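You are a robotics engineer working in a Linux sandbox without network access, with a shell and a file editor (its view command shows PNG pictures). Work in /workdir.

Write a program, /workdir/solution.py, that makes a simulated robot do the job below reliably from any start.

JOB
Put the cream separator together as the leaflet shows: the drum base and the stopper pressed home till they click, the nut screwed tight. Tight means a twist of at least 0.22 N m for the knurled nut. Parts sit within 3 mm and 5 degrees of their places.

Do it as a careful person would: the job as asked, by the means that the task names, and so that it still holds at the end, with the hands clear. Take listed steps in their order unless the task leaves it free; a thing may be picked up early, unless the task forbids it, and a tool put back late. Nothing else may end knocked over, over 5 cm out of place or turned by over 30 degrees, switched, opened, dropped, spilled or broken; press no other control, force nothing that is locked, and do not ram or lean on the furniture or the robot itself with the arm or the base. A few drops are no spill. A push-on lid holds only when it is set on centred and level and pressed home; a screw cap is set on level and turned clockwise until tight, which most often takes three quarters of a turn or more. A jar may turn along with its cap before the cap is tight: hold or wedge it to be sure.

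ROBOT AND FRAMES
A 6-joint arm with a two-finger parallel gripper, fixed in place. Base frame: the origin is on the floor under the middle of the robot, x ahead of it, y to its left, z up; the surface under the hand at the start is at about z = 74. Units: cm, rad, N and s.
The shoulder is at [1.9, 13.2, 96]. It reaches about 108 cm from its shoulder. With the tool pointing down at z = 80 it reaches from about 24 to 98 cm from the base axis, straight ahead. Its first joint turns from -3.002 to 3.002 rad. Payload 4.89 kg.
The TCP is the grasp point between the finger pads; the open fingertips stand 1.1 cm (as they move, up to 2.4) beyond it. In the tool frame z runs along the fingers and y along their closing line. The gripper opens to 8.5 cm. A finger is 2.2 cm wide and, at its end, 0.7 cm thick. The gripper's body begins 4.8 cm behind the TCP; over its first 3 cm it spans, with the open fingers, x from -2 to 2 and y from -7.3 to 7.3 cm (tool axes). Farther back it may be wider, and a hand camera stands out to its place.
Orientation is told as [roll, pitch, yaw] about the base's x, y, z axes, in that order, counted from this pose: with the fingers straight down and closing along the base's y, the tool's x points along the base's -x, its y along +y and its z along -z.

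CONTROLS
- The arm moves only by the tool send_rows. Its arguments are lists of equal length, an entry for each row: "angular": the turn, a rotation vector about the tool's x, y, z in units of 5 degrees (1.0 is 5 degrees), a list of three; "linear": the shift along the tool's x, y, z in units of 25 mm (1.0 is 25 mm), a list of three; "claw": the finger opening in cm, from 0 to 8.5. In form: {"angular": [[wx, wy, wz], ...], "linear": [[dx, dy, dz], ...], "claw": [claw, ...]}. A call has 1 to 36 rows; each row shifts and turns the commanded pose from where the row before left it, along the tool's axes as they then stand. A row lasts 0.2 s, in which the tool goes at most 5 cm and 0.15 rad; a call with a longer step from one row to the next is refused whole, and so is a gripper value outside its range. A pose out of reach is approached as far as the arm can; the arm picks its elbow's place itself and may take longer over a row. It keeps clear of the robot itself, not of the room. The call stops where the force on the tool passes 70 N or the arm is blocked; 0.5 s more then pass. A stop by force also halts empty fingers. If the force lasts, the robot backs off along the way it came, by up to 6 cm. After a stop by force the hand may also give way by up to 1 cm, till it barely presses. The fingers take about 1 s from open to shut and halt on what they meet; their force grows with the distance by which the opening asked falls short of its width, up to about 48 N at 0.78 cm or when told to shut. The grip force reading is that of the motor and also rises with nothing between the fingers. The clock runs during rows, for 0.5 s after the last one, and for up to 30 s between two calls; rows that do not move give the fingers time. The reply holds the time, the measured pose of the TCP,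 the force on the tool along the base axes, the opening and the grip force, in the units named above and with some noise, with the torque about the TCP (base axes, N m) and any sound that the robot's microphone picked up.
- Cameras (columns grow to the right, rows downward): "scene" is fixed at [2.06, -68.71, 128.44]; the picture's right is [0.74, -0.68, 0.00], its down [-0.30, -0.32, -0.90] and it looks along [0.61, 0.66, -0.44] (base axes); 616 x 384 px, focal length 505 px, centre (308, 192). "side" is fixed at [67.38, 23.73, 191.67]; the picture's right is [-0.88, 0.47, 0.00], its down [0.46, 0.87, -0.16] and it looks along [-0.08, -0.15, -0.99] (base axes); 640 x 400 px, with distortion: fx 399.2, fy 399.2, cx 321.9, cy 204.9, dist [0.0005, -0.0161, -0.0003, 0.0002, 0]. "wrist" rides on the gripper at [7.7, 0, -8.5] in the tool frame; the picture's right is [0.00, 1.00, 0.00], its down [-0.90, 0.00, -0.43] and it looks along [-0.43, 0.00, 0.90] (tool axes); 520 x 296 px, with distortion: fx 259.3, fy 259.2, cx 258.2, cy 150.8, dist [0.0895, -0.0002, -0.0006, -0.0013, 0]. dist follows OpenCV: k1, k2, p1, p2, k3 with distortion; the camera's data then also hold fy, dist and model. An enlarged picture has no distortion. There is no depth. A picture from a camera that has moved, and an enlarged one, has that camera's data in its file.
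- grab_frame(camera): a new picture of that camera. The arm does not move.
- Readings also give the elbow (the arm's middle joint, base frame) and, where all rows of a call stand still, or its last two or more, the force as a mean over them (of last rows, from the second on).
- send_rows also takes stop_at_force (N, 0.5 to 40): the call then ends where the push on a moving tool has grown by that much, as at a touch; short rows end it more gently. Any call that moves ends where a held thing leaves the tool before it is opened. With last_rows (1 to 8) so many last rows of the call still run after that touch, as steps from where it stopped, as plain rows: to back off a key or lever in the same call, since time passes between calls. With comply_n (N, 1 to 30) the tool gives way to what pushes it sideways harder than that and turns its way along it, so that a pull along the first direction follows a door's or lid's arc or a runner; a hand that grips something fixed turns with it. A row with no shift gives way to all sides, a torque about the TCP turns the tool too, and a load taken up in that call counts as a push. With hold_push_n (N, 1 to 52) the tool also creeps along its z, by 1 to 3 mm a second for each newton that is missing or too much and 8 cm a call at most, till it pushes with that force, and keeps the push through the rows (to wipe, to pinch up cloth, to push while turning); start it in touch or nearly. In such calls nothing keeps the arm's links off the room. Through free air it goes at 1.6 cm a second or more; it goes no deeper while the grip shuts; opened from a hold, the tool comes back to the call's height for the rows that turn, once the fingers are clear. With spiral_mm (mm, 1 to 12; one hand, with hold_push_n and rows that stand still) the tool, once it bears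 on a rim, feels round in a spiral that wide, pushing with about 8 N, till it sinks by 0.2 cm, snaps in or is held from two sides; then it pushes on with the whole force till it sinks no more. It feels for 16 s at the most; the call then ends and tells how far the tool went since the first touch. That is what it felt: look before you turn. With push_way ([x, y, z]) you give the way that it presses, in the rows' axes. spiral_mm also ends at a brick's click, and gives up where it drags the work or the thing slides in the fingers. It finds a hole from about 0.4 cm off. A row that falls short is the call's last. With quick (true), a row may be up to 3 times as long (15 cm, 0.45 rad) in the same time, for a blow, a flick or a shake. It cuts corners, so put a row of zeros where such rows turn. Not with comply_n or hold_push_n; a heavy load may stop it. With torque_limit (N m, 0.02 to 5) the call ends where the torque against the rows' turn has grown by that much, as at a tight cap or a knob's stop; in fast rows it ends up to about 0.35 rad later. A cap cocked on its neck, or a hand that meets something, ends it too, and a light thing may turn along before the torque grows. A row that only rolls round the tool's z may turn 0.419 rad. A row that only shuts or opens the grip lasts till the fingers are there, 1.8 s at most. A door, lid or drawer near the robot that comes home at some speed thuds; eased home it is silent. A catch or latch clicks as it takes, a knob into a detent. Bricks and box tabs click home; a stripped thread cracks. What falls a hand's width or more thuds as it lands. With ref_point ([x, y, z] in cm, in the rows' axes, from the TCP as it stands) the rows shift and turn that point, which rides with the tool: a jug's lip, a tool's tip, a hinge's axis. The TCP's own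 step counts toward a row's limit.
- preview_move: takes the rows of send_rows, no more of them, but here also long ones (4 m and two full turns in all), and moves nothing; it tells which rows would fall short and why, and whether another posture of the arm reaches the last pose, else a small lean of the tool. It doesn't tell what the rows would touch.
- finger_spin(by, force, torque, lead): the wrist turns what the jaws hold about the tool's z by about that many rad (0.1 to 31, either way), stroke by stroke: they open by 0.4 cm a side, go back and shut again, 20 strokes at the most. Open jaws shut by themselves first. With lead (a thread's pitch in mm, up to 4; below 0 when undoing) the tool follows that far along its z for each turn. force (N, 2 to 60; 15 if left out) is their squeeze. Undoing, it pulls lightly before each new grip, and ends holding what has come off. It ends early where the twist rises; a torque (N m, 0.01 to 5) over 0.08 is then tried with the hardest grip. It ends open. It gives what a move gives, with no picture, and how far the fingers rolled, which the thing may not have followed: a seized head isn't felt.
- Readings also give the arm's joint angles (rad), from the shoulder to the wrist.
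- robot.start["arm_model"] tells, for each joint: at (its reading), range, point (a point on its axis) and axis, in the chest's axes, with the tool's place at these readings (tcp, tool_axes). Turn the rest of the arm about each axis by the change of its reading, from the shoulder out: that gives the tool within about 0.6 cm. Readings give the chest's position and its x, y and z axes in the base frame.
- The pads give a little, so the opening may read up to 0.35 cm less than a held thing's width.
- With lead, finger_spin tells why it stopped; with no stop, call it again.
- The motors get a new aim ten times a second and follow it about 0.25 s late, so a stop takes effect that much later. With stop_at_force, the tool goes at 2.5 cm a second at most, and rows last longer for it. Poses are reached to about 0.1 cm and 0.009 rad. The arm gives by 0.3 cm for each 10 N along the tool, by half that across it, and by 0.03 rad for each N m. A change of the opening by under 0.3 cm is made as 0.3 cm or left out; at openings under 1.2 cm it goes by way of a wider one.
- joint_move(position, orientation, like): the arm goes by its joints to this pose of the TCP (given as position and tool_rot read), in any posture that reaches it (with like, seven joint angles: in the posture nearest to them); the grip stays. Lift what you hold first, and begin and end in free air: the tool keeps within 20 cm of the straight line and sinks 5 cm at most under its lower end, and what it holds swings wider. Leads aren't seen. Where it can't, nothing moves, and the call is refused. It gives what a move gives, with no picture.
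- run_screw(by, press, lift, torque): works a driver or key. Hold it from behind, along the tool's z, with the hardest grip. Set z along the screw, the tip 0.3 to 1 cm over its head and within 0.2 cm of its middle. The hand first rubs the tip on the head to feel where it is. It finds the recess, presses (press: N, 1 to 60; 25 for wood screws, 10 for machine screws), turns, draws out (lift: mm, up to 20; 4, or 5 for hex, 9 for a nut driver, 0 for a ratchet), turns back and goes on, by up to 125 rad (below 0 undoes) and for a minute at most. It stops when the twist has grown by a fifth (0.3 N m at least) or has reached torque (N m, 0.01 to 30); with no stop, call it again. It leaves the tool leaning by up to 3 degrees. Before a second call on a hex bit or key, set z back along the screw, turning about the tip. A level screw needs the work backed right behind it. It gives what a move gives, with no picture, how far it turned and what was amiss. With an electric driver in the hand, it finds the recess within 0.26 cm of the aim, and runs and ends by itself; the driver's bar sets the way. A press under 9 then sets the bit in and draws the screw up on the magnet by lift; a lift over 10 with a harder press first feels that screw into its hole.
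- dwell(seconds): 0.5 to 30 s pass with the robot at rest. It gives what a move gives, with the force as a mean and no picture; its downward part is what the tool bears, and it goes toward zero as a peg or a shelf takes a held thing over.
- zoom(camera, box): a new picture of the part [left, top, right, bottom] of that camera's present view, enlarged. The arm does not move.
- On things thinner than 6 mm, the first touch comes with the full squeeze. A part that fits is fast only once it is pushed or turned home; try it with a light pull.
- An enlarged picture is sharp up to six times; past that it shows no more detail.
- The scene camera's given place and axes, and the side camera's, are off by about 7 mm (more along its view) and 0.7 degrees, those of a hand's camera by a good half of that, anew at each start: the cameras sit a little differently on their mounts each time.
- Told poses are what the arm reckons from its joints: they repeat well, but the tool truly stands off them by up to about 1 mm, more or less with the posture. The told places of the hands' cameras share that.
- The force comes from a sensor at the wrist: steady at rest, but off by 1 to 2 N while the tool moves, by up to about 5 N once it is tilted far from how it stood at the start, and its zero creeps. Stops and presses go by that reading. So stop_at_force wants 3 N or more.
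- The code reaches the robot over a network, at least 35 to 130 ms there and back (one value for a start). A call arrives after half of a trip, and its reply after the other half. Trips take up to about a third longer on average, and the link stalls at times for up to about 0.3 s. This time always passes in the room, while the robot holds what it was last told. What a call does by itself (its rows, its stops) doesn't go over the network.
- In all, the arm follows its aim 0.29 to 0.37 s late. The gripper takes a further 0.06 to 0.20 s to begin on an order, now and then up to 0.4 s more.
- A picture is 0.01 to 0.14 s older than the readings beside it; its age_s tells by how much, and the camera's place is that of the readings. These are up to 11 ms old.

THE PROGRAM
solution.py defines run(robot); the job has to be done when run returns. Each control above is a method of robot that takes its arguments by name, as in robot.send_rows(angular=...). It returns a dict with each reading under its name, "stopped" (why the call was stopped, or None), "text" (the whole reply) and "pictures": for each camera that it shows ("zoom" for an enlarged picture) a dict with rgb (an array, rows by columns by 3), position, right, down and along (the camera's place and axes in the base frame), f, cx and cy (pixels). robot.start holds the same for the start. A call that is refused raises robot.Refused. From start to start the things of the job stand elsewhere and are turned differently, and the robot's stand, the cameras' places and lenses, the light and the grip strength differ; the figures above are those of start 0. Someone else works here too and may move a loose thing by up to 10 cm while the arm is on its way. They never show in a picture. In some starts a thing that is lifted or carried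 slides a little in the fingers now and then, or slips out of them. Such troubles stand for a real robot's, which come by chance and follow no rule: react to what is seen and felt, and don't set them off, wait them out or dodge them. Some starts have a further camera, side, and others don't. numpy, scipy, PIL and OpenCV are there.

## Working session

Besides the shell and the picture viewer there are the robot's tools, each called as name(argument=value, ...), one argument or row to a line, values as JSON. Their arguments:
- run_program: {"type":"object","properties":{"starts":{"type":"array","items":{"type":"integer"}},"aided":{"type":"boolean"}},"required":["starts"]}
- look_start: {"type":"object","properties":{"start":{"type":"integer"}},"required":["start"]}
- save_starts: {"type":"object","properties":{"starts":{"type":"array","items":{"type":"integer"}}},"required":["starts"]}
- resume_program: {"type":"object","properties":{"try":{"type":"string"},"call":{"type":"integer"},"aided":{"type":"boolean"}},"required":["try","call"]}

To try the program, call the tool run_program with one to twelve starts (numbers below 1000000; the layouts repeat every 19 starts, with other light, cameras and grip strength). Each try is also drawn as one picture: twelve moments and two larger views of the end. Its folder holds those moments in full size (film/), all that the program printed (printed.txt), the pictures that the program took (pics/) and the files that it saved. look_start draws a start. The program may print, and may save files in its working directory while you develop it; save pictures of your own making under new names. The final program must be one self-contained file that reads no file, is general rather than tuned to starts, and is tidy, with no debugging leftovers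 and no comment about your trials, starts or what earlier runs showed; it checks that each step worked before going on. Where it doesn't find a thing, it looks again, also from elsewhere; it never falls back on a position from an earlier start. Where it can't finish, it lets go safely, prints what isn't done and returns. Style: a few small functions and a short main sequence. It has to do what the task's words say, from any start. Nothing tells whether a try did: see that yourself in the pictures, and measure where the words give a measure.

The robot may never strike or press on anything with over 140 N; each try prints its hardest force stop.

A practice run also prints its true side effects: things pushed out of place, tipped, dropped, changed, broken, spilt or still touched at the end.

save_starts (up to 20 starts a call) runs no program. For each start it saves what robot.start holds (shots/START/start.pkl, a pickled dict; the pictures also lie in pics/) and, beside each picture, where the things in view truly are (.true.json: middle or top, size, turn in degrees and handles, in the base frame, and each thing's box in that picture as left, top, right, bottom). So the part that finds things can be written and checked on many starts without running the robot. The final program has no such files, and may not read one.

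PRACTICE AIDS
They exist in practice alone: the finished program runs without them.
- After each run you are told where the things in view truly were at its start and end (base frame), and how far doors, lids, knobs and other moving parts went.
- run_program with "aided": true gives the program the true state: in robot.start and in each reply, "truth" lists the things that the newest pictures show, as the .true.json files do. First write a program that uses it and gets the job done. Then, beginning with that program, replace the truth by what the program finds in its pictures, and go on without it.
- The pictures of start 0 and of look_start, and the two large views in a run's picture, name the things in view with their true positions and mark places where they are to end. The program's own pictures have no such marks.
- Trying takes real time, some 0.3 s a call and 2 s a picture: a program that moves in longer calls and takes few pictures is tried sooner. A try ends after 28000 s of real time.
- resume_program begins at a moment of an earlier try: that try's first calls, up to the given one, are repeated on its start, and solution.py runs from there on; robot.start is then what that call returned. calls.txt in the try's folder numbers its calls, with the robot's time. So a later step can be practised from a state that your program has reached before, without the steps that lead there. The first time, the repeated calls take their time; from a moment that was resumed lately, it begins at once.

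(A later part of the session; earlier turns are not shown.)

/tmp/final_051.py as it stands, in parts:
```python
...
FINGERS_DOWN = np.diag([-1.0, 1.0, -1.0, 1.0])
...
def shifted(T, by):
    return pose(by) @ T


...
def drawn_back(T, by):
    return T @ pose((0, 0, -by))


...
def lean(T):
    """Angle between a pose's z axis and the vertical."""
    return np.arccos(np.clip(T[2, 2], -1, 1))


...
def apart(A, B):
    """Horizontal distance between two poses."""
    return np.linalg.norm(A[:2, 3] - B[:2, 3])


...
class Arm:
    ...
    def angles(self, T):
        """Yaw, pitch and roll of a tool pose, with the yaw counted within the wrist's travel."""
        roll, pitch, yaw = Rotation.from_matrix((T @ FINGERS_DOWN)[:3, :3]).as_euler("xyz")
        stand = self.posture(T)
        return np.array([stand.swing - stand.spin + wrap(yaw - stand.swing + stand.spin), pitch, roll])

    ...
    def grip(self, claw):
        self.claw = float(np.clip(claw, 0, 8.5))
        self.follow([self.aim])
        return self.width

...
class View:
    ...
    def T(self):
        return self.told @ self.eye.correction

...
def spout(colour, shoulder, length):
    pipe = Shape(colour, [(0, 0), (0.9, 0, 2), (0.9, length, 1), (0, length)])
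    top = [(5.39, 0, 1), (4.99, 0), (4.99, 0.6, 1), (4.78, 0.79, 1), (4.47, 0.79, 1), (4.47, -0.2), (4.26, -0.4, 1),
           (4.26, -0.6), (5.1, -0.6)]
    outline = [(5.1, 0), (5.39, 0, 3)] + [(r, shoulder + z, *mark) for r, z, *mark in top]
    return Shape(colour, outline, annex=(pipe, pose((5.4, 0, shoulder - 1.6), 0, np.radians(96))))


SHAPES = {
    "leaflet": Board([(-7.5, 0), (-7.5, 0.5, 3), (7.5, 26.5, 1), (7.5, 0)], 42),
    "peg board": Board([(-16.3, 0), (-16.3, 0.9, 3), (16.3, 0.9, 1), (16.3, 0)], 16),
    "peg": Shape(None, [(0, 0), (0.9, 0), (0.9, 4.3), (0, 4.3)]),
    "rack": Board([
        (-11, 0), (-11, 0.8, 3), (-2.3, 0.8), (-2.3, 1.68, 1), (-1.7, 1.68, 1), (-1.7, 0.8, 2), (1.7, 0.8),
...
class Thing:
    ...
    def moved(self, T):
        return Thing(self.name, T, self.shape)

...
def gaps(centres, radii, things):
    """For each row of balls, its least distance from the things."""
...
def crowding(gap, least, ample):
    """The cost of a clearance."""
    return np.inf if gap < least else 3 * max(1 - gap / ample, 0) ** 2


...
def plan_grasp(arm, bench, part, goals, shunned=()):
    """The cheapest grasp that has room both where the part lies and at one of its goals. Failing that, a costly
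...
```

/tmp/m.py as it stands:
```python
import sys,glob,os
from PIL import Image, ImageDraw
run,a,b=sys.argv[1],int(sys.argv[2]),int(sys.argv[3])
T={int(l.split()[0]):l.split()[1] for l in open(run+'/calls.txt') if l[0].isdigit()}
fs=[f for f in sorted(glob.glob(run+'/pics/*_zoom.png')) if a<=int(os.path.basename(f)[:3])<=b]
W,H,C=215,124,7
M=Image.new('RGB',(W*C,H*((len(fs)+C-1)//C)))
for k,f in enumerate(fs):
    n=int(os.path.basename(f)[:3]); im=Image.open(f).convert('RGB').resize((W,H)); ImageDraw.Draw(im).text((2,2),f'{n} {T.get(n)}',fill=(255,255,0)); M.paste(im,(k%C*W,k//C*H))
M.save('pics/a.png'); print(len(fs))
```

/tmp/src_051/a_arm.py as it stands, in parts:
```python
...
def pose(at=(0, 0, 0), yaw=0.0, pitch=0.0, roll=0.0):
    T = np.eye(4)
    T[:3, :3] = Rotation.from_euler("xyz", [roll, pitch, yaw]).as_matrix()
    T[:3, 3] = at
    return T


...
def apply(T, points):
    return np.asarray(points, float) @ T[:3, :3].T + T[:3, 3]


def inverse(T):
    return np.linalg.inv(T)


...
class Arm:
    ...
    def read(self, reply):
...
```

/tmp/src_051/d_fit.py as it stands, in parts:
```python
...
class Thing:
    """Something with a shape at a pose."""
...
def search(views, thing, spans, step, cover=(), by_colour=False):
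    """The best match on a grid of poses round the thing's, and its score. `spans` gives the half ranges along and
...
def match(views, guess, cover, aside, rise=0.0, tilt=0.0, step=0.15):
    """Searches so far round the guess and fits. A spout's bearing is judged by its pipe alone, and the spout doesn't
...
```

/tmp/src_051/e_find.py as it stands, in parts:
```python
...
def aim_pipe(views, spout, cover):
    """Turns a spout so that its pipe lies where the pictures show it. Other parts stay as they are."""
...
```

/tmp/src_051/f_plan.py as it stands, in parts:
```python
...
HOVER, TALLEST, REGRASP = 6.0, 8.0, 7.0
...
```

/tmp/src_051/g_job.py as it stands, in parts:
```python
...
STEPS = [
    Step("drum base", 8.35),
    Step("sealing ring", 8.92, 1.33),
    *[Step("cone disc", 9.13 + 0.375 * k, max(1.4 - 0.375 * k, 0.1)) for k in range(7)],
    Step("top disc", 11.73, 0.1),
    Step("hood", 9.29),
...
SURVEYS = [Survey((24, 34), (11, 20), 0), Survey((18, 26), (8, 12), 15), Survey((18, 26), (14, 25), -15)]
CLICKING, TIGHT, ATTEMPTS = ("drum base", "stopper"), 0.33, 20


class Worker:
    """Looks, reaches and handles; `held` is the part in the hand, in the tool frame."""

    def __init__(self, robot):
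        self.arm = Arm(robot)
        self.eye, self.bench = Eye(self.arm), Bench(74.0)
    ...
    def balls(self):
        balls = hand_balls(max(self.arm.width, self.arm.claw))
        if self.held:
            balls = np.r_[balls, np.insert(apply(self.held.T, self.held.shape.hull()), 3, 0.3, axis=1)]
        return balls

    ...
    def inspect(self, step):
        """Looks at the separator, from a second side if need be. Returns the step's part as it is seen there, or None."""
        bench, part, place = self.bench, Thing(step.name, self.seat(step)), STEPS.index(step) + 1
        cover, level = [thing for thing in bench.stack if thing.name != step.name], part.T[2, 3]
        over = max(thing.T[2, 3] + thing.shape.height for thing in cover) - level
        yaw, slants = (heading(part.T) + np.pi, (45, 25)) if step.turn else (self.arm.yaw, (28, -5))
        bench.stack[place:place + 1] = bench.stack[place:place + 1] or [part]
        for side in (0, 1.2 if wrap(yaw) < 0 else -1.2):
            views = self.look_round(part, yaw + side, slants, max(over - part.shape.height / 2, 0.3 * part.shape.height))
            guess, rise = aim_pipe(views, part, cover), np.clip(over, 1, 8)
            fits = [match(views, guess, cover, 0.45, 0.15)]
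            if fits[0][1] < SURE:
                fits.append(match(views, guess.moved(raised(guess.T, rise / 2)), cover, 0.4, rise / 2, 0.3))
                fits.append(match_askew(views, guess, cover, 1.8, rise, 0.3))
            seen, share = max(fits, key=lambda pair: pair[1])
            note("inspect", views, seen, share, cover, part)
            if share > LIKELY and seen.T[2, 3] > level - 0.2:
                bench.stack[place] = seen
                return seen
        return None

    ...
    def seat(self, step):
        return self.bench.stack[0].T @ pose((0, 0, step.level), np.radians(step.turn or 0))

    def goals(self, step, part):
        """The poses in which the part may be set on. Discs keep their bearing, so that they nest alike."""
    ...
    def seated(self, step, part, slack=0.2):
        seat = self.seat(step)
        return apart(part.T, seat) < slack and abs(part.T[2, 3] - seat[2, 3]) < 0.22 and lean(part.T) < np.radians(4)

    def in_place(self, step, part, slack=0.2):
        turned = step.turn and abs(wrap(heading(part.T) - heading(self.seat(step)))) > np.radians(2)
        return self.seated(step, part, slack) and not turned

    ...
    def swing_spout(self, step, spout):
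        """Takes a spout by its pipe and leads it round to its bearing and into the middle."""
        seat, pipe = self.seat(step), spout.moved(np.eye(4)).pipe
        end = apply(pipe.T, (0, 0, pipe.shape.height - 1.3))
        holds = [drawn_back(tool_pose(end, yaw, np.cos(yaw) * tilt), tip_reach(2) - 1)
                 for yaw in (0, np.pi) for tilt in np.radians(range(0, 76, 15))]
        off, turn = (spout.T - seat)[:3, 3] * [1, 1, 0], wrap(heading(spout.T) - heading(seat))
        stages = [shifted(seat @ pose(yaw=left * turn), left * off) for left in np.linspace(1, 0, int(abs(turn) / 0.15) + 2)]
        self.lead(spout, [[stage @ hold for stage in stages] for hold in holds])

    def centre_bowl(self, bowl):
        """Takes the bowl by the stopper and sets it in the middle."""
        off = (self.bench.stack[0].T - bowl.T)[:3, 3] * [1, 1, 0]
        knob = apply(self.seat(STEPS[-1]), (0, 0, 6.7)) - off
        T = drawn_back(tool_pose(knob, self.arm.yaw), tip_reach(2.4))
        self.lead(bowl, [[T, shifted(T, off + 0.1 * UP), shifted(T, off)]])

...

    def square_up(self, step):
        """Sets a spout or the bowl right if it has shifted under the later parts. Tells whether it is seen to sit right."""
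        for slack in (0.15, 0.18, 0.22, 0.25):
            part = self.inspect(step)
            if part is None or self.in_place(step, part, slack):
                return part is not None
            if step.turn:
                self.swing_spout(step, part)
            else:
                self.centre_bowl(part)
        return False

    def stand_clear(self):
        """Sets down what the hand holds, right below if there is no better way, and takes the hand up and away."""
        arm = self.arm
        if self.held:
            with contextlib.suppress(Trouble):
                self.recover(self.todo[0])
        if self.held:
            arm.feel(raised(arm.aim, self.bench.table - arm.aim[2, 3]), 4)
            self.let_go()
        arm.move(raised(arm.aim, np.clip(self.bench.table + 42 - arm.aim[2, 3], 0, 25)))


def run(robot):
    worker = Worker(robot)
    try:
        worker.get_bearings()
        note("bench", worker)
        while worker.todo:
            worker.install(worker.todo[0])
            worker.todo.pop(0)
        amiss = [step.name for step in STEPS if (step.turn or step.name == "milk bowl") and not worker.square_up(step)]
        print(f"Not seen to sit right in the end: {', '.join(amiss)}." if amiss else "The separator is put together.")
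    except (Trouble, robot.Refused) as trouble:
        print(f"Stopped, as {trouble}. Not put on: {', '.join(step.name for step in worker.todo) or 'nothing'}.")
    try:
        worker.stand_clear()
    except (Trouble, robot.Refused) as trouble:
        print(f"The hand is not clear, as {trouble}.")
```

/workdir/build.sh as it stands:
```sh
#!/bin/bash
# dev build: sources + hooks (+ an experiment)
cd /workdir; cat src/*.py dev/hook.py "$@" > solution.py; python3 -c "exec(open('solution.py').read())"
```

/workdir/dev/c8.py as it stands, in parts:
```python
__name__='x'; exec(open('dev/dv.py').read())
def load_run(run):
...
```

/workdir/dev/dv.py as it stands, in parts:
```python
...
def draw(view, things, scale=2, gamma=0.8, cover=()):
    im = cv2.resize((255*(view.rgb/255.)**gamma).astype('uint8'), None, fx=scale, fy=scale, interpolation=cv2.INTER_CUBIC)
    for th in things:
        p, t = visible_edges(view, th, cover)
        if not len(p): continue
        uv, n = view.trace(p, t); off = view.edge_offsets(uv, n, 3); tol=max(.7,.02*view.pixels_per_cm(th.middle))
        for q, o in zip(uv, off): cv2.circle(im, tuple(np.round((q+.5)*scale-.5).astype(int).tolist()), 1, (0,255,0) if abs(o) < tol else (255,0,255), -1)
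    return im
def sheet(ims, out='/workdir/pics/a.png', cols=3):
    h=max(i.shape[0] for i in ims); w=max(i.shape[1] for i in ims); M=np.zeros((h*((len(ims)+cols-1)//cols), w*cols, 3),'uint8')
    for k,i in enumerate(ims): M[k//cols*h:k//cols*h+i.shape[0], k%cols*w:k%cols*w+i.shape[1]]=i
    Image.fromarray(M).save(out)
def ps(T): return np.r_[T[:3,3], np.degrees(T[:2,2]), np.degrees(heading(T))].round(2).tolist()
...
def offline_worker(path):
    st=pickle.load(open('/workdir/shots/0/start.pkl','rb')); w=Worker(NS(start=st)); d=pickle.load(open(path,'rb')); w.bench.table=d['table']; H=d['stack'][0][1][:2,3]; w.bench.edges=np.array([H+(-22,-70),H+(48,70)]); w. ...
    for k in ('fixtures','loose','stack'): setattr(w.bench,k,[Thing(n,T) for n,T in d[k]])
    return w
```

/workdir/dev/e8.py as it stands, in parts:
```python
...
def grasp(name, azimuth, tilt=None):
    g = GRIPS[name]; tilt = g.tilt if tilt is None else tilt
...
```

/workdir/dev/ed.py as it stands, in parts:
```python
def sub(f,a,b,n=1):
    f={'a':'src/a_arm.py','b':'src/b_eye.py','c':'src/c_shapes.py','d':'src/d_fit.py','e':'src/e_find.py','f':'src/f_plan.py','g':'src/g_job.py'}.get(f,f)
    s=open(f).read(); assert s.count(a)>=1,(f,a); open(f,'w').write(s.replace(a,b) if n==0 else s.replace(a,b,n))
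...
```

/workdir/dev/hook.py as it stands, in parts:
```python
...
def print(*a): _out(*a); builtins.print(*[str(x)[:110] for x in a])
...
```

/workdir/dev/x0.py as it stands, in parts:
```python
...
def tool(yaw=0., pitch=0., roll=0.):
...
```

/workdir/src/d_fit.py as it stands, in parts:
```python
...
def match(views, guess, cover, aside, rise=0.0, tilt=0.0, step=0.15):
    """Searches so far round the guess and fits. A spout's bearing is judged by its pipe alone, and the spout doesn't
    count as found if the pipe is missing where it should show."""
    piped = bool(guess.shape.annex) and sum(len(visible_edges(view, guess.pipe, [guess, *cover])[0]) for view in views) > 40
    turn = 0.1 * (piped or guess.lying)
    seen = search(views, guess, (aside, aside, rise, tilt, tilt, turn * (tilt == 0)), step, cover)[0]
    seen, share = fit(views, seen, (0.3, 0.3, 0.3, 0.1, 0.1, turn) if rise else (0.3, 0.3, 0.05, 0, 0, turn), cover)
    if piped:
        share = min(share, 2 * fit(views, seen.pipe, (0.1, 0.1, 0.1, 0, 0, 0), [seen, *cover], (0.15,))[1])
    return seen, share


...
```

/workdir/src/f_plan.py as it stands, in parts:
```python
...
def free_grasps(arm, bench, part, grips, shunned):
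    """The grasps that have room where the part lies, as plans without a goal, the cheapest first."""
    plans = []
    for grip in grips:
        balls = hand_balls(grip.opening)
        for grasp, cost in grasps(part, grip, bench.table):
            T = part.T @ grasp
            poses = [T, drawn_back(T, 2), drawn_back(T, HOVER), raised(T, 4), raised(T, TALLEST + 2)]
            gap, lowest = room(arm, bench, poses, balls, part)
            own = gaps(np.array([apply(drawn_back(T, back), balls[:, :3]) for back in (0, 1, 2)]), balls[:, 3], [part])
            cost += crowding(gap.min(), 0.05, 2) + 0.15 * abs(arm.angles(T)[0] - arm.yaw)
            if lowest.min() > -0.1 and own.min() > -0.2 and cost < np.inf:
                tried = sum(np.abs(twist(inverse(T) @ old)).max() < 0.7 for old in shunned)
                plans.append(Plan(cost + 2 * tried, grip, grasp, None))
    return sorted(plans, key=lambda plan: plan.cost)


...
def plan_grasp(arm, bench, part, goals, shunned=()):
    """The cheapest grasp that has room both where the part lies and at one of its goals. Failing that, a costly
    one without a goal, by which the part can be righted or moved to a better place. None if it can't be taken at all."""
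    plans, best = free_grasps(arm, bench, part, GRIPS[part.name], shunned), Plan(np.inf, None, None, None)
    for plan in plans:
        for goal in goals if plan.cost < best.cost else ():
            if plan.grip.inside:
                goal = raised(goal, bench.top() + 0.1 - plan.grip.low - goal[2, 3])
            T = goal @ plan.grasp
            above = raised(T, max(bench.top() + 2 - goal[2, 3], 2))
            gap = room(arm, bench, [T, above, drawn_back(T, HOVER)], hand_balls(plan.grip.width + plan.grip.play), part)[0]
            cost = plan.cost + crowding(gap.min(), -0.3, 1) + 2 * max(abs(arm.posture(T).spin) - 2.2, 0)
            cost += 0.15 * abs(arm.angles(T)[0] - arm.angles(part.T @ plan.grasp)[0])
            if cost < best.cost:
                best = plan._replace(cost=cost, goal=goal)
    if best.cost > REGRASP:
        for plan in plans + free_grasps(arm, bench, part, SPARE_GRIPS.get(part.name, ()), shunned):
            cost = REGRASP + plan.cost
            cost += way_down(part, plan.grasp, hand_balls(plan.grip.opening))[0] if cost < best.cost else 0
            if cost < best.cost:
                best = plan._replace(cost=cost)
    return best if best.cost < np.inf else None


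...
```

View /workdir/pics/a.png

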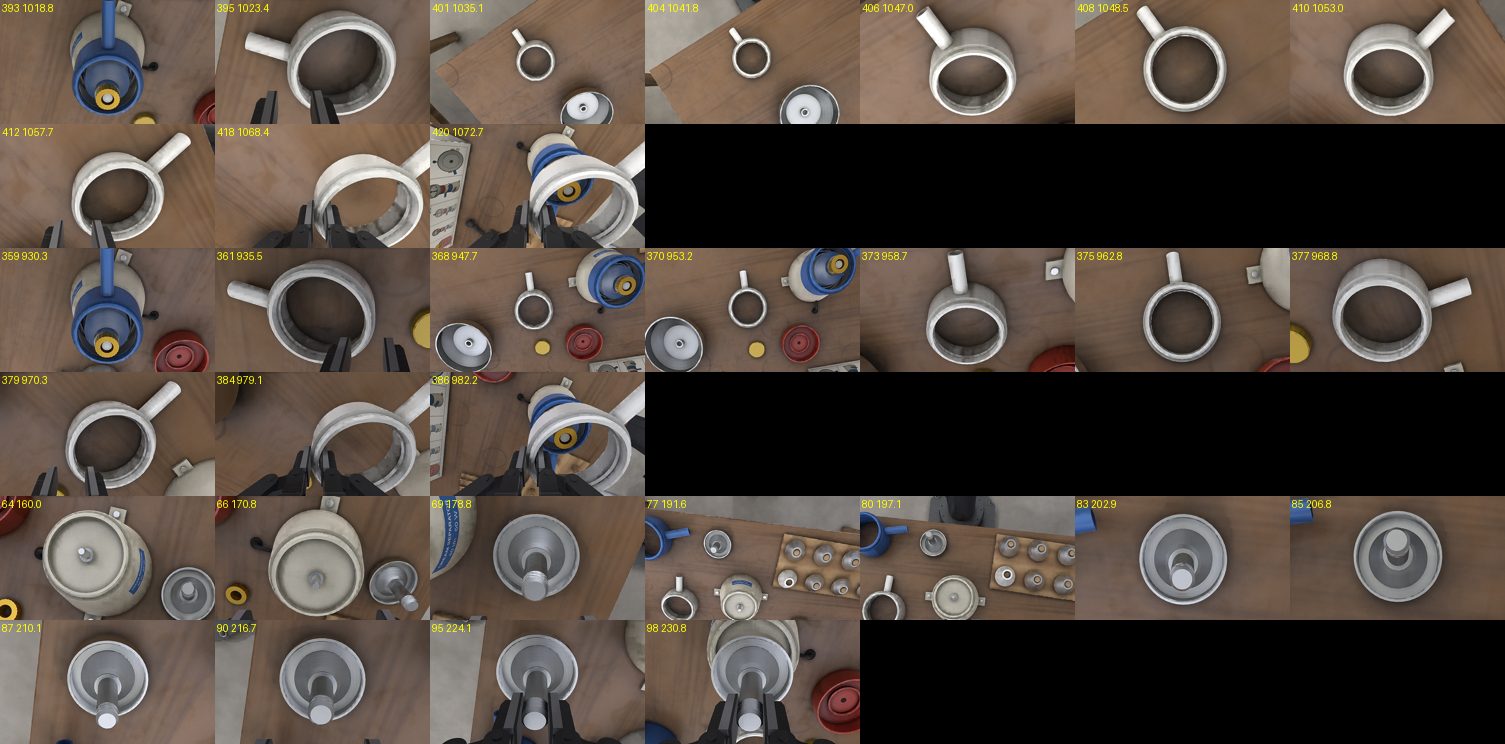

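```bash
cd /workdir && cat > /tmp/t5.py <<'E'
exec(open('dev/c8.py').read())
ims=[]
for run,name,true,first,later in [('052_start127','cream spout',(42.6,-37.0,-175),395,(406,408,410)),('052_start128','cream spout',(56.5,-58,-135),586,(596,598,600)),('052_start130','cream spout',(62.1,-14.5,178),361,(373,375,377)),('052_start130','drum base',(46.3,6.1,-39),69,(83,85,87))]:
    get,nums,eye,h=load_run(run); y=np.radians(true[2]); off=2.25*(name[0]=='c')
    p=Thing(name,pose((true[0]-off*np.cos(y),true[1]-off*np.sin(y),74),y)); v=get(first,2.5)
    s,sh=match([v],p,[],1.2); tool=v.tool
    print(run,'start',ps(p.T),'sight',round(sh,2),ps(s.T),'tool',tool[:3,3].round(2),'z',tool[:3,2].round(2),'y',tool[:3,1].round(2)); ims.append(draw(v,[s],1.2))
    at=apply(inverse(s.T)@tool,[(0,y,6+2.41) for y in (-1.25,1.25)]); print('   tips',np.hypot(*at[:,:2].T).round(2),at[:,2].round(2),np.degrees(np.arctan2(at[:,1],at[:,0])).round())
    vs=[get(n,2.5) for n in later]; g=search(vs,p,(9,9,0,0,0,0),0.4)[0]; s2,sh=match(vs,aim_pipe(vs,g,[]),[],1.2); print('   later',round(sh,2),ps(s2.T))
sheet(ims,cols=2)
E
python3 /tmp/t5.py; cp pics/a.png pics/c.png; python3 /tmp/m.py runs/052_start126 450 520; cp pics/a.png pics/b1.png; python3 /tmp/m.py runs/052_start129 478 530; cp pics/a.png pics/b2.png; python3 /tmp/m.py runs/052_start131 420 470; cp pics/a.png pics/b3.png; python3 -c "
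from PIL import Image
I=[Image.open(f'pics/b{k}.png') for k in (1,2,3)]; M=Image.new('RGB',(I[0].width,sum(i.height for i in I))); y=0
for i in I: M.paste(i,(0,y)); y+=i.height
M.save('pics/a.png')"; tail -32 runs/052_start126/calls.txt | tr '\n' ';'
```

```text
052_start127 start [44.84, -36.8, 74.0, 0.0, -0.0, -175.0] sight 0.93 [44.73, -36.91, 74.05, -0.0, 0.0, -174.93] tool [ 40.31 -38.6   84.33] z [ 0. -0. -1.] y [0.94 0.35 0.  ]
   tips [5.97 3.47] [1.87 1.87] [16. 16.]
   later 0.9 [44.72, -36.95, 74.02, -0.0, -0.0, -174.86]
052_start128 start [58.09, -56.41, 74.0, 0.0, -0.0, -135.0] sight 0.92 [58.12, -56.45, 74.03, -0.0, 0.0, -135.29] tool [ 53.93 -58.94  84.33] z [-0. -0. -1.] y [ 0.87  0.5  -0.  ]
   tips [6.16 3.66] [1.89 1.88] [-14. -14.]
   later 0.87 [58.08, -56.5, 74.09, -0.0, 0.0, -134.64]
052_start130 start [64.35, -14.58, 74.0, 0.0, 0.0, 178.0] sight 0.95 [64.31, -14.58, 74.06, 0.0, 0.0, 177.93] tool [ 68.89 -13.56  84.47] z [ 0.   -0.01 -1.  ] y [ 0.97  0.23 -0.  ]
   tips [3.43 5.93] [2. 2.] [-166. -166.]
   later 0.91 [64.32, -14.57, 74.08, -0.0, -0.0, 178.29]
052_start130 start [46.3, 6.1, 74.0, 0.0, -0.0, -39.0] sight 0.92 [46.26, 6.08, 74.07, 0.0, -0.0, -39.0] tool [46.21  6.17 88.36] z [-0.  0. -1.] y [-0.96 -0.26  0.  ]
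   tips [1.2  1.31] [5.88 5.89] [  60. -131.]
   later 0.95 [43.75, -2.84, 74.07, -0.0, -0.0, -39.0]
10
10
12
409 995.0 s zoom;410 1002.7 s send_rows;411 1002.8 s zoom;412 1005.6 s send_rows;413 1005.7 s zoom;414 1010.4 s send_rows;415 1012.9 s send_rows;416 1014.4 s send_rows;417 1016.6 s send_rows;418 1017.9 s send_rows;419 1019.2 s send_rows;420 1021.0 s send_rows;421 1022.9 s send_rows;422 1026.4 s send_rows;423 1026.6 s zoom;424 1029.3 s send_rows;425 1029.4 s zoom;426 1032.9 s send_rows;427 1033.0 s zoom;428 1036.0 s send_rows;429 1036.1 s zoom;430 1039.0 s send_rows;431 1041.6 s send_rows;432 1043.1 s send_rows;433 1044.8 s send_rows;434 1046.2 s send_rows;435 1048.1 s send_rows;436 1050.8 s send_rows;437 1050.9 s zoom;438 1053.9 s send_rows;439 1054.0 s zoom;440 1055.5 s send_rows;
```

View /workdir/pics/a.png

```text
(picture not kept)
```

```bash
cd /workdir && cat > /tmp/k.py <<'E'
import sys,glob
run=sys.argv[1]; nums=sorted(int(f.split('/')[-1].split('_')[0]) for f in glob.glob(run+'/pics/*_zoom.json'))
L=[l.strip() for l in open(run+'/calls.txt') if l[0].isdigit()]; Z=[i for i,l in enumerate(L) if 'zoom' in l]
i=Z[nums.index(int(sys.argv[2]))]; print(len(Z),len(nums)); print('\n'.join(L[i-1:i+9]))
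E
python3 /tmp/k.py runs/052_start130 361; python3 /tmp/k.py runs/052_start127 395; cp solution.py /tmp/final_051.py; cat > solution.py <<'E'
def run(robot):
    print(robot.start["text"][:900])
E
```

```text
134 134
317 820.8 s send_rows
318 820.9 s zoom
319 824.2 s send_rows
320 825.6 s send_rows
321 827.9 s send_rows
322 829.1 s dwell
323 830.6 s send_rows
324 834.8 s send_rows
325 834.9 s zoom
326 837.5 s send_rows
154 154
349 904.4 s send_rows
350 904.5 s zoom
351 906.5 s send_rows
352 909.1 s send_rows
353 910.3 s dwell
354 912.1 s send_rows
355 916.1 s send_rows
356 916.2 s zoom
357 919.2 s send_rows
358 919.3 s zoom
```

resume_program(
  try="052_start130",
  call=321,
)

```text
start 130: the program ran to its end; ended at 828 s after 0 calls; force stops 0; side effects: sk cream is still touched; picture: runs/053_start130/film.png
truly, at the start (base frame, cm): sealing ring middle [75.1, 42.0, 75.9], turned -87.0 degrees; cone disc middle [44.1, 44.5, 77.1], turned -93.0 degrees; cone disc middle [43.7, 36.0, 77.1], turned -93.0 degrees; cone disc middle [43.3, 27.5, 77.1], turned -93.0 degrees; cone disc middle [42.9, 19.0, 77.1], turned -93.0 degrees; cone disc middle [52.6, 44.0, 77.1], turned -93.0 degrees; cone disc middle [52.2, 35.6, 77.1], turned -93.0 degrees; cone disc middle [51.8, 27.1, 77.1], turned -93.0 degrees; top disc middle [51.4, 18.6, 77.5], turned -93.0 degrees; drum hood middle [68.9, 26.3, 77.0], turned -13.0 degrees; skim milk spout middle [43.1, -18.3, 76.9], turned 105.0 degrees; cream spout middle [62.1, -14.5, 76.1], turned 178.0 degrees; float chamber middle [77.0, -1.0, 75.9], turned -175.0 degrees; yellow float middle [76.9, -14.0, 74.8], turned -22.0 degrees; milk bowl middle [70.8, -36.3, 77.5], turned 179.0 degrees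; drum base middle [46.3, 6.1, 77.9], turned -39.0 degrees
truly, at the end (base frame, cm): sealing ring middle [59.1, 5.0, 83.1], turned -79.0 degrees; cone disc middle [59.0, 5.0, 86.3], turned -87.0 degrees; cone disc middle [59.1, 5.0, 85.6], turned -87.0 degrees; cone disc middle [59.1, 5.0, 84.9], turned -87.0 degrees; cone disc middle [59.1, 5.0, 84.1], turned -89.0 degrees; cone disc middle [59.0, 5.0, 86.0], turned -87.0 degrees; cone disc middle [59.1, 5.0, 85.2], turned -87.0 degrees; cone disc middle [59.1, 5.0, 84.5], turned -88.0 degrees; top disc middle [59.0, 5.0, 87.1], turned -85.0 degrees; drum hood middle [58.9, 4.9, 86.3], turned -12.0 degrees; skim milk spout middle [58.0, 7.8, 84.7], turned 110.0 degrees; cream spout middle [62.1, -14.5, 76.1], turned 178.0 degrees; float chamber middle [77.0, -1.0, 75.9], turned -175.0 degrees; yellow float middle [76.9, -14.0, 74.8], turned -22.0 degrees; milk bowl middle [70.8, -36.3, 77.5], turned 179.0 degrees; drum base middle [59.0, 5.0, 86.3], turned -40.0 degrees
t: 827.9
position: [59.74, -15.63, 78.75]
tool_rot: [0.002, 0.006, -1.345]
force: [-0.3, -0.8, 1.3]
mean force: [-1.58, -0.52, 7.34]
wrist_torque: [0.07, -0.06, 0.01]
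width: 2.47
grip_force: 0.1
joint angles: [-0.527, 0.487, 0.0, 1.979, 2.463, 1.566, 0.819]
elbow: [23.5, -9.4, 133.61]
joints allow a turn about the tool's z of: [2.094, -3.84]
chest position: [0.01, 0.01, 96.0]
chest axes: [[1.0, 0.0, 0.0], [0.0, 1.0, 0.0], [0.0, 0.0, 1.0]]
stopped in row 9: the force on the tool changed by as much as was asked; the commanded pose now lies on the row's line, as far along as the tool got
```

```bash
cd /workdir && cp /tmp/final_051.py solution.py && cat dev/ed.py && cat > /tmp/e.py <<'E'
exec(open('dev/ed.py').read())
sub('f','''            own = gaps(np.array([apply(drawn_back(T, back), balls[:, :3]) for back in (0, 1, 2)]), balls[:, 3], [part])
            cost += crowding(gap.min(), 0.05, 2) + 0.15 * abs(arm.angles(T)[0] - arm.yaw)
            if lowest.min() > -0.1 and own.min() > -0.2 and cost < np.inf:
''','''            closing_in = np.array([apply(drawn_back(T, back), balls[:, :3]) for back in (0, 1, 2)])
            if part.shape.annex and not grip.by_pipe:
                gap = np.r_[gap, gaps(closing_in, balls[:, 3], [part.pipe])]
            cost += crowding(gap.min(), 0.05, 2) + 0.15 * abs(arm.angles(T)[0] - arm.yaw)
            if lowest.min() > -0.1 and gaps(closing_in, balls[:, 3], [part]).min() > -0.2 and cost < np.inf:
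''')
sub('d','''    if piped:
        share = min(''','''    if piped:
        turned = (seen.moved(seen.T @ pose(yaw=yaw)) for yaw in np.radians(np.linspace(-5, 5, 21)))
        seen = max(turned, key=lambda spout: search(views, spout.pipe, np.zeros(6), 0.12, cover)[1])
        share = min(''')
sub('g','''CLICKING, TIGHT, ATTEMPTS = ("drum base", "stopper"), 0.33, 20
''','''CLICKING, TIGHT, ATTEMPTS = ("drum base", "stopper"), 0.33, 20
SHIFTING = [step for step in STEPS if step.turn or step.name == "milk bowl"]


def leeway(part):
    """By how much a seated part may seem off in height and in lean. A wide one shows its seat better by its lean."""
    return (0.35, np.radians(2.5)) if part.shape.radius > 5 else (0.21, np.radians(4))
''')
sub('g','seen.T[2, 3] > level - 0.2:','seen.T[2, 3] > level - leeway(part)[0]:')
sub('g','''        seat = self.seat(step)
        return apart(part.T, seat) < slack and abs(part.T[2, 3] - seat[2, 3]) < 0.22 and lean(part.T) < np.radians(4)
''','''        seat, (height, tilt) = self.seat(step), leeway(part)
        return apart(part.T, seat) < slack and abs(part.T[2, 3] - seat[2, 3]) < height and lean(part.T) < tilt
''')
sub('g','''        stages = [shifted(seat @ pose(yaw=left * turn), left * off) for left in np.linspace(1, 0, int(abs(turn) / 0.15) + 2)]
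''','''        remaining = np.linspace(1, 0, int(abs(turn) / 0.15) + 2)
        stages = [shifted(seat @ pose(yaw=left * turn), left * off) for left in remaining]
''')
s=open('src/g_job.py').read()
a=s.index('    def square_up('); b=s.index('    def stand_clear(')
s=s[:a]+'''    def square_up(self, step, slack, mend):
        """Tells whether a spout or the bowl is seen to sit right. With `mend`, sets one right that has shifted."""
        part = self.inspect(step)
        right = part is not None and self.in_place(step, part, slack)
        if mend and part and not right:
            self.swing_spout(step, part) if step.turn else self.centre_bowl(part)
        return right

    def go_over(self):
        """Squares up the parts that shift with each other till a round finds all in place. Returns those that aren't."""
        for slack, mend in ((0.15, True), (0.2, True), (0.22, True), (0.25, True), (0.25, False)):
            amiss = [step.name for step in SHIFTING if not self.square_up(step, slack, mend)]
            if not amiss:
                break
        return amiss

'''+s[b:]
s=s.replace('''            self.swing_spout(step, part) if step.turn else self.centre_bowl(part)
''','''            if step.turn:
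                self.swing_spout(step, part)
            else:
                self.centre_bowl(part)
''')
s=s.replace('''        amiss = [step.name for step in STEPS if (step.turn or step.name == "milk bowl") and not worker.square_up(step)]
''','''        amiss = worker.go_over()
''')
open('src/g_job.py','w').write(s)
E
python3 /tmp/e.py && awk 'length>124 {print FILENAME": "FNR": "length}' src/*.py; cat > /tmp/t6.py <<'E'
exec(open('dev/dv.py').read())
print({n:round(s.radius,1) for n,s in SHAPES.items() if hasattr(s,'radius')})
import collections
for path in sorted(glob.glob('runs/039_*/bench.pkl')+glob.glob('runs/04[01]_*/bench.pkl')):
    w=offline_worker(path); out=[]
    for name in ('skim milk spout','cream spout'):
        step=[s for s in STEPS if s.name==name][0]; k=STEPS.index(step)
        w.bench.stack=w.bench.stack[:1]+[Thing(s.name,w.seat(s)) for s in STEPS[:k]]
        w.bench.loose=[p for p in w.bench.loose if p.name in [s.name for s in STEPS[k:]]]
        part=[p for p in w.bench.loose if p.name==name][0]
        pl=plan_grasp(w.arm,w.bench,part,w.goals(step,part)); out.append((round(pl.cost,1),round(np.degrees(np.arctan2(pl.grasp[1,3],pl.grasp[0,3]))),round(np.degrees(lean(pl.grasp@FINGERS_DOWN))),pl.goal is not None))
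    print(path[5:17],out)
E
python3 /tmp/t6.py 2>&1 | sed 's/np.float64//g'
```

```text
def sub(f,a,b,n=1):
    f={'a':'src/a_arm.py','b':'src/b_eye.py','c':'src/c_shapes.py','d':'src/d_fit.py','e':'src/e_find.py','f':'src/f_plan.py','g':'src/g_job.py'}.get(f,f)
    s=open(f).read(); assert s.count(a)>=1,(f,a); open(f,'w').write(s.replace(a,b) if n==0 else s.replace(a,b,n))
def between(f,a,b,new):
    f={'a':'src/a_arm.py','b':'src/b_eye.py','c':'src/c_shapes.py','d':'src/d_fit.py','e':'src/e_find.py','f':'src/f_plan.py','g':'src/g_job.py'}.get(f,f)
    s=open(f).read(); i=s.index(a); j=s.index(b,i) if b else len(s); open(f,'w').write(s[:i]+new+s[j:])
{'leaflet': (7.5), 'peg board': (16.3), 'peg': (0.9), 'rack': (11.0), 'lugs': (1.2), 'housing': (6.8), 'drum base': (3.8), 'sealing ring': (3.4), 'cone disc': (2.9), 'top disc': (2.9), 'hood': (3.4), 'nut': (1.7), 'skim milk spout': (5.4), 'cream spout': (5.4), 'float chamber': (5.4), 'float': (2.4), 'milk bowl': (8.0), 'stopper': (1.2)}
039_start100 [((6.7), -96, 36, True), ((0.7), -90, 0, True)]
039_start101 [((6.4), -96, 36, True), ((0.5), 60, 0, True)]
039_start102 [((6.1), 156, 36, True), ((0.9), 105, 0, True)]
039_start103 [((6.3), 66, 36, True), ((0.5), -120, 0, True)]
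039_start104 [((6.3), -126, 36, True), ((0.8), 120, 0, True)]
039_start105 [((6.1), 171, 36, True), ((0.8), -105, 0, True)]
040_start106 [((6.7), -81, 36, True), ((0.5), -180, 0, True)]
040_start107 [((6.7), -96, 36, True), ((0.8), 60, 0, True)]
040_start108 [((6.3), -126, 36, True), ((0.6), -90, 0, True)]
040_start109 [((6.2), -156, 36, True), ((0.5), -135, 0, True)]
040_start110 [((6.5), -96, 36, True), ((0.6), -60, 0, True)]
040_start111 [((6.1), 174, 36, True), ((0.6), -90, 0, True)]
041_start112 [((6.7), -129, 36, True), ((0.6), 150, 0, True)]
041_start113 [((6.6), -141, 36, True), ((0.7), 75, 0, True)]
041_start114 [((6.1), -171, 36, True), ((0.6), -90, 0, True)]
041_start115 [((6.3), 66, 36, True), ((0.5), -180, 0, True)]
041_start116 [((6.2), 126, 36, True), ((0.7), -90, 0, True)]
041_start117 [((6.1), 156, 36, True), ((0.6), -60, 0, True)]
041_start118 [((6.2), -159, 36, True), ((0.6), -60, 0, True)]
```

```bash
cd /workdir && cat > /tmp/e.py <<'E'
exec(open('dev/ed.py').read())
sub('f','''    one without a goal, by which the part can be righted or moved to a better place. None if it can't be taken at all."""
''','''    one without a goal, by which the part can be righted or moved to a better place. None if it can't be taken at all.
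    `shunned` holds the grasps tried so far; the more there are, the less one more move is expected to help."""
    detour = REGRASP + 0.5 * len(shunned)
''')
sub('f','if best.cost > REGRASP:','if best.cost > detour:')
sub('f','cost = REGRASP + plan.cost','cost = detour + plan.cost')
E
python3 /tmp/e.py && ./build.sh && tail -3 solution.py | cut -c1-80
```

```text
    v = _zoom(self, box); v.number = _Z[0]; _Z[0] += 1
    return v
Eye.zoom = _counted
```

run_program(
  starts=[128,126,130],
)

```text
start 128: the program ran to its end; ended at 1333 s after 544 calls; force stops 0; side effects: none; picture: runs/054_start128/film.png
truly, at the start (base frame, cm): sealing ring middle [66.7, 17.3, 75.9], turned -101.0 degrees; cone disc middle [44.5, 30.1, 77.1], turned -86.0 degrees; cone disc middle [45.1, 21.6, 77.1], turned -86.0 degrees; cone disc middle [45.6, 13.2, 77.1], turned -86.0 degrees; cone disc middle [46.2, 4.7, 77.1], turned -86.0 degrees; cone disc middle [53.0, 30.7, 77.1], turned -86.0 degrees; cone disc middle [53.5, 22.2, 77.1], turned -86.0 degrees; cone disc middle [54.1, 13.7, 77.1], turned -86.0 degrees; top disc middle [54.7, 5.3, 77.5], turned -86.0 degrees; drum hood middle [69.5, -5.0, 77.0], turned -167.0 degrees; skim milk spout middle [49.4, -30.5, 76.9], turned 73.0 degrees; cream spout middle [56.5, -58.0, 76.1], turned -135.0 degrees; float chamber middle [67.4, -35.0, 75.9], turned 61.0 degrees; yellow float middle [82.2, -19.0, 74.8], turned 7.0 degrees; milk bowl middle [77.9, -52.2, 77.5], turned -89.0 degrees; drum base middle [48.0, -9.5, 77.9], turned -142.0 degrees
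truly, at the end (base frame, cm): sealing ring middle [58.9, -15.1, 83.1], turned 142.0 degrees; cone disc middle [59.0, -15.0, 86.3], turned -87.0 degrees; cone disc middle [59.0, -15.1, 85.6], turned -98.0 degrees; cone disc middle [59.0, -15.1, 84.8], turned -88.0 degrees; cone disc middle [59.0, -15.1, 84.1], turned -86.0 degrees; cone disc middle [59.0, -15.0, 85.9], turned -87.0 degrees; cone disc middle [59.0, -15.1, 85.2], turned -86.0 degrees; cone disc middle [59.0, -15.1, 84.5], turned -89.0 degrees; top disc middle [59.0, -15.0, 87.1], turned -87.0 degrees; drum hood middle [58.9, -15.0, 86.3], turned -169.0 degrees; skim milk spout middle [57.9, -12.1, 84.7], turned 110.0 degrees; cream spout middle [58.3, -17.0, 88.9], turned -110.0 degrees; float chamber middle [59.0, -15.0, 92.1], turned 60.0 degrees; yellow float middle [59.0, -14.9, 92.3], turned 6.0 degrees; milk bowl middle [58.9, -15.0, 96.7], turned -89.0 degrees; drum base middle [59.0, -15.0, 86.3], turned -145.0 degrees
Going over it again, as the drum base is not where it was.
Going over it again, as the stopper can only be set on from a better place.
The separator is put together.

start 126: the program ran to its end; ended at 1073 s after 443 calls; force stops 0; side effects: none; picture: runs/054_start126/film.png
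truly, at the start (base frame, cm): sealing ring middle [76.2, 28.8, 75.9], turned -79.0 degrees; cone disc middle [52.8, 35.1, 77.1], turned -89.0 degrees; cone disc middle [52.9, 26.6, 77.1], turned -89.0 degrees; cone disc middle [52.9, 18.1, 77.1], turned -89.0 degrees; cone disc middle [53.0, 9.6, 77.1], turned -89.0 degrees; cone disc middle [61.3, 35.1, 77.1], turned -89.0 degrees; cone disc middle [61.4, 26.6, 77.1], turned -89.0 degrees; cone disc middle [61.4, 18.1, 77.1], turned -89.0 degrees; top disc middle [61.5, 9.6, 77.5], turned -89.0 degrees; drum hood middle [98.2, -10.2, 77.0], turned -166.0 degrees; skim milk spout middle [57.2, -29.0, 76.9], turned -50.0 degrees; cream spout middle [57.9, -53.0, 76.1], turned 35.0 degrees; float chamber middle [76.4, -27.5, 75.9], turned -93.0 degrees; yellow float middle [77.1, 0.4, 74.8], turned -122.0 degrees; milk bowl middle [78.7, -43.1, 77.5], turned 0.0 degrees; drum base middle [55.1, -3.3, 77.9], turned -19.0 degrees
truly, at the end (base frame, cm): sealing ring middle [69.0, -10.0, 83.1], turned -85.0 degrees; cone disc middle [69.1, -10.0, 86.3], turned -91.0 degrees; cone disc middle [69.1, -10.0, 85.6], turned -91.0 degrees; cone disc middle [69.0, -10.0, 84.8], turned -93.0 degrees; cone disc middle [69.0, -10.0, 84.1], turned -96.0 degrees; cone disc middle [69.1, -10.0, 85.9], turned -91.0 degrees; cone disc middle [69.1, -10.0, 85.2], turned -91.0 degrees; cone disc middle [69.0, -10.0, 84.5], turned -94.0 degrees; top disc middle [69.1, -10.0, 87.1], turned -91.0 degrees; drum hood middle [69.1, -10.0, 86.3], turned -168.0 degrees; skim milk spout middle [67.9, -7.2, 84.7], turned 110.0 degrees; cream spout middle [68.3, -12.0, 88.9], turned -110.0 degrees; float chamber middle [69.1, -10.0,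 92.1], turned -91.0 degrees; yellow float middle [69.1, -9.9, 92.3], turned -121.0 degrees; milk bowl middle [69.1, -10.0, 96.7], turned 0.0 degrees; drum base middle [69.0, -10.0, 86.3], turned -20.0 degrees
The separator is put together.

start 130: the program ran to its end; ended at 1045 s after 419 calls; force stops 0; side effects: none; picture: runs/054_start130/film.png
truly, at the start (base frame, cm): sealing ring middle [75.1, 42.0, 75.9], turned -87.0 degrees; cone disc middle [44.1, 44.5, 77.1], turned -93.0 degrees; cone disc middle [43.7, 36.0, 77.1], turned -93.0 degrees; cone disc middle [43.3, 27.5, 77.1], turned -93.0 degrees; cone disc middle [42.9, 19.0, 77.1], turned -93.0 degrees; cone disc middle [52.6, 44.0, 77.1], turned -93.0 degrees; cone disc middle [52.2, 35.6, 77.1], turned -93.0 degrees; cone disc middle [51.8, 27.1, 77.1], turned -93.0 degrees; top disc middle [51.4, 18.6, 77.5], turned -93.0 degrees; drum hood middle [68.9, 26.3, 77.0], turned -13.0 degrees; skim milk spout middle [43.1, -18.3, 76.9], turned 105.0 degrees; cream spout middle [62.1, -14.5, 76.1], turned 178.0 degrees; float chamber middle [77.0, -1.0, 75.9], turned -175.0 degrees; yellow float middle [76.9, -14.0, 74.8], turned -22.0 degrees; milk bowl middle [70.8, -36.3, 77.5], turned 179.0 degrees; drum base middle [46.3, 6.1, 77.9], turned -39.0 degrees
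truly, at the end (base frame, cm): sealing ring middle [59.1, 5.0, 83.1], turned -83.0 degrees; cone disc middle [59.0, 5.0, 86.3], turned -90.0 degrees; cone disc middle [59.1, 5.0, 85.6], turned -90.0 degrees; cone disc middle [59.1, 5.0, 84.9], turned -87.0 degrees; cone disc middle [59.1, 5.0, 84.1], turned -91.0 degrees; cone disc middle [59.1, 5.0, 86.0], turned -90.0 degrees; cone disc middle [59.1, 5.0, 85.2], turned -90.0 degrees; cone disc middle [59.1, 5.0, 84.5], turned -91.0 degrees; top disc middle [59.0, 5.0, 87.1], turned -90.0 degrees; drum hood middle [59.0, 5.0, 86.3], turned -14.0 degrees; skim milk spout middle [57.9, 7.8, 84.7], turned 110.0 degrees; cream spout middle [58.3, 2.8, 88.9], turned -111.0 degrees; float chamber middle [59.0, 4.9, 92.1], turned -175.0 degrees; yellow float middle [59.0, 5.0, 92.3], turned -23.0 degrees; milk bowl middle [59.0, 4.9, 96.7], turned 178.0 degrees; drum base middle [59.0, 5.0, 86.3], turned -38.0 degrees
Going over it again, as the float chamber is not where it was.
The separator is put together.
```

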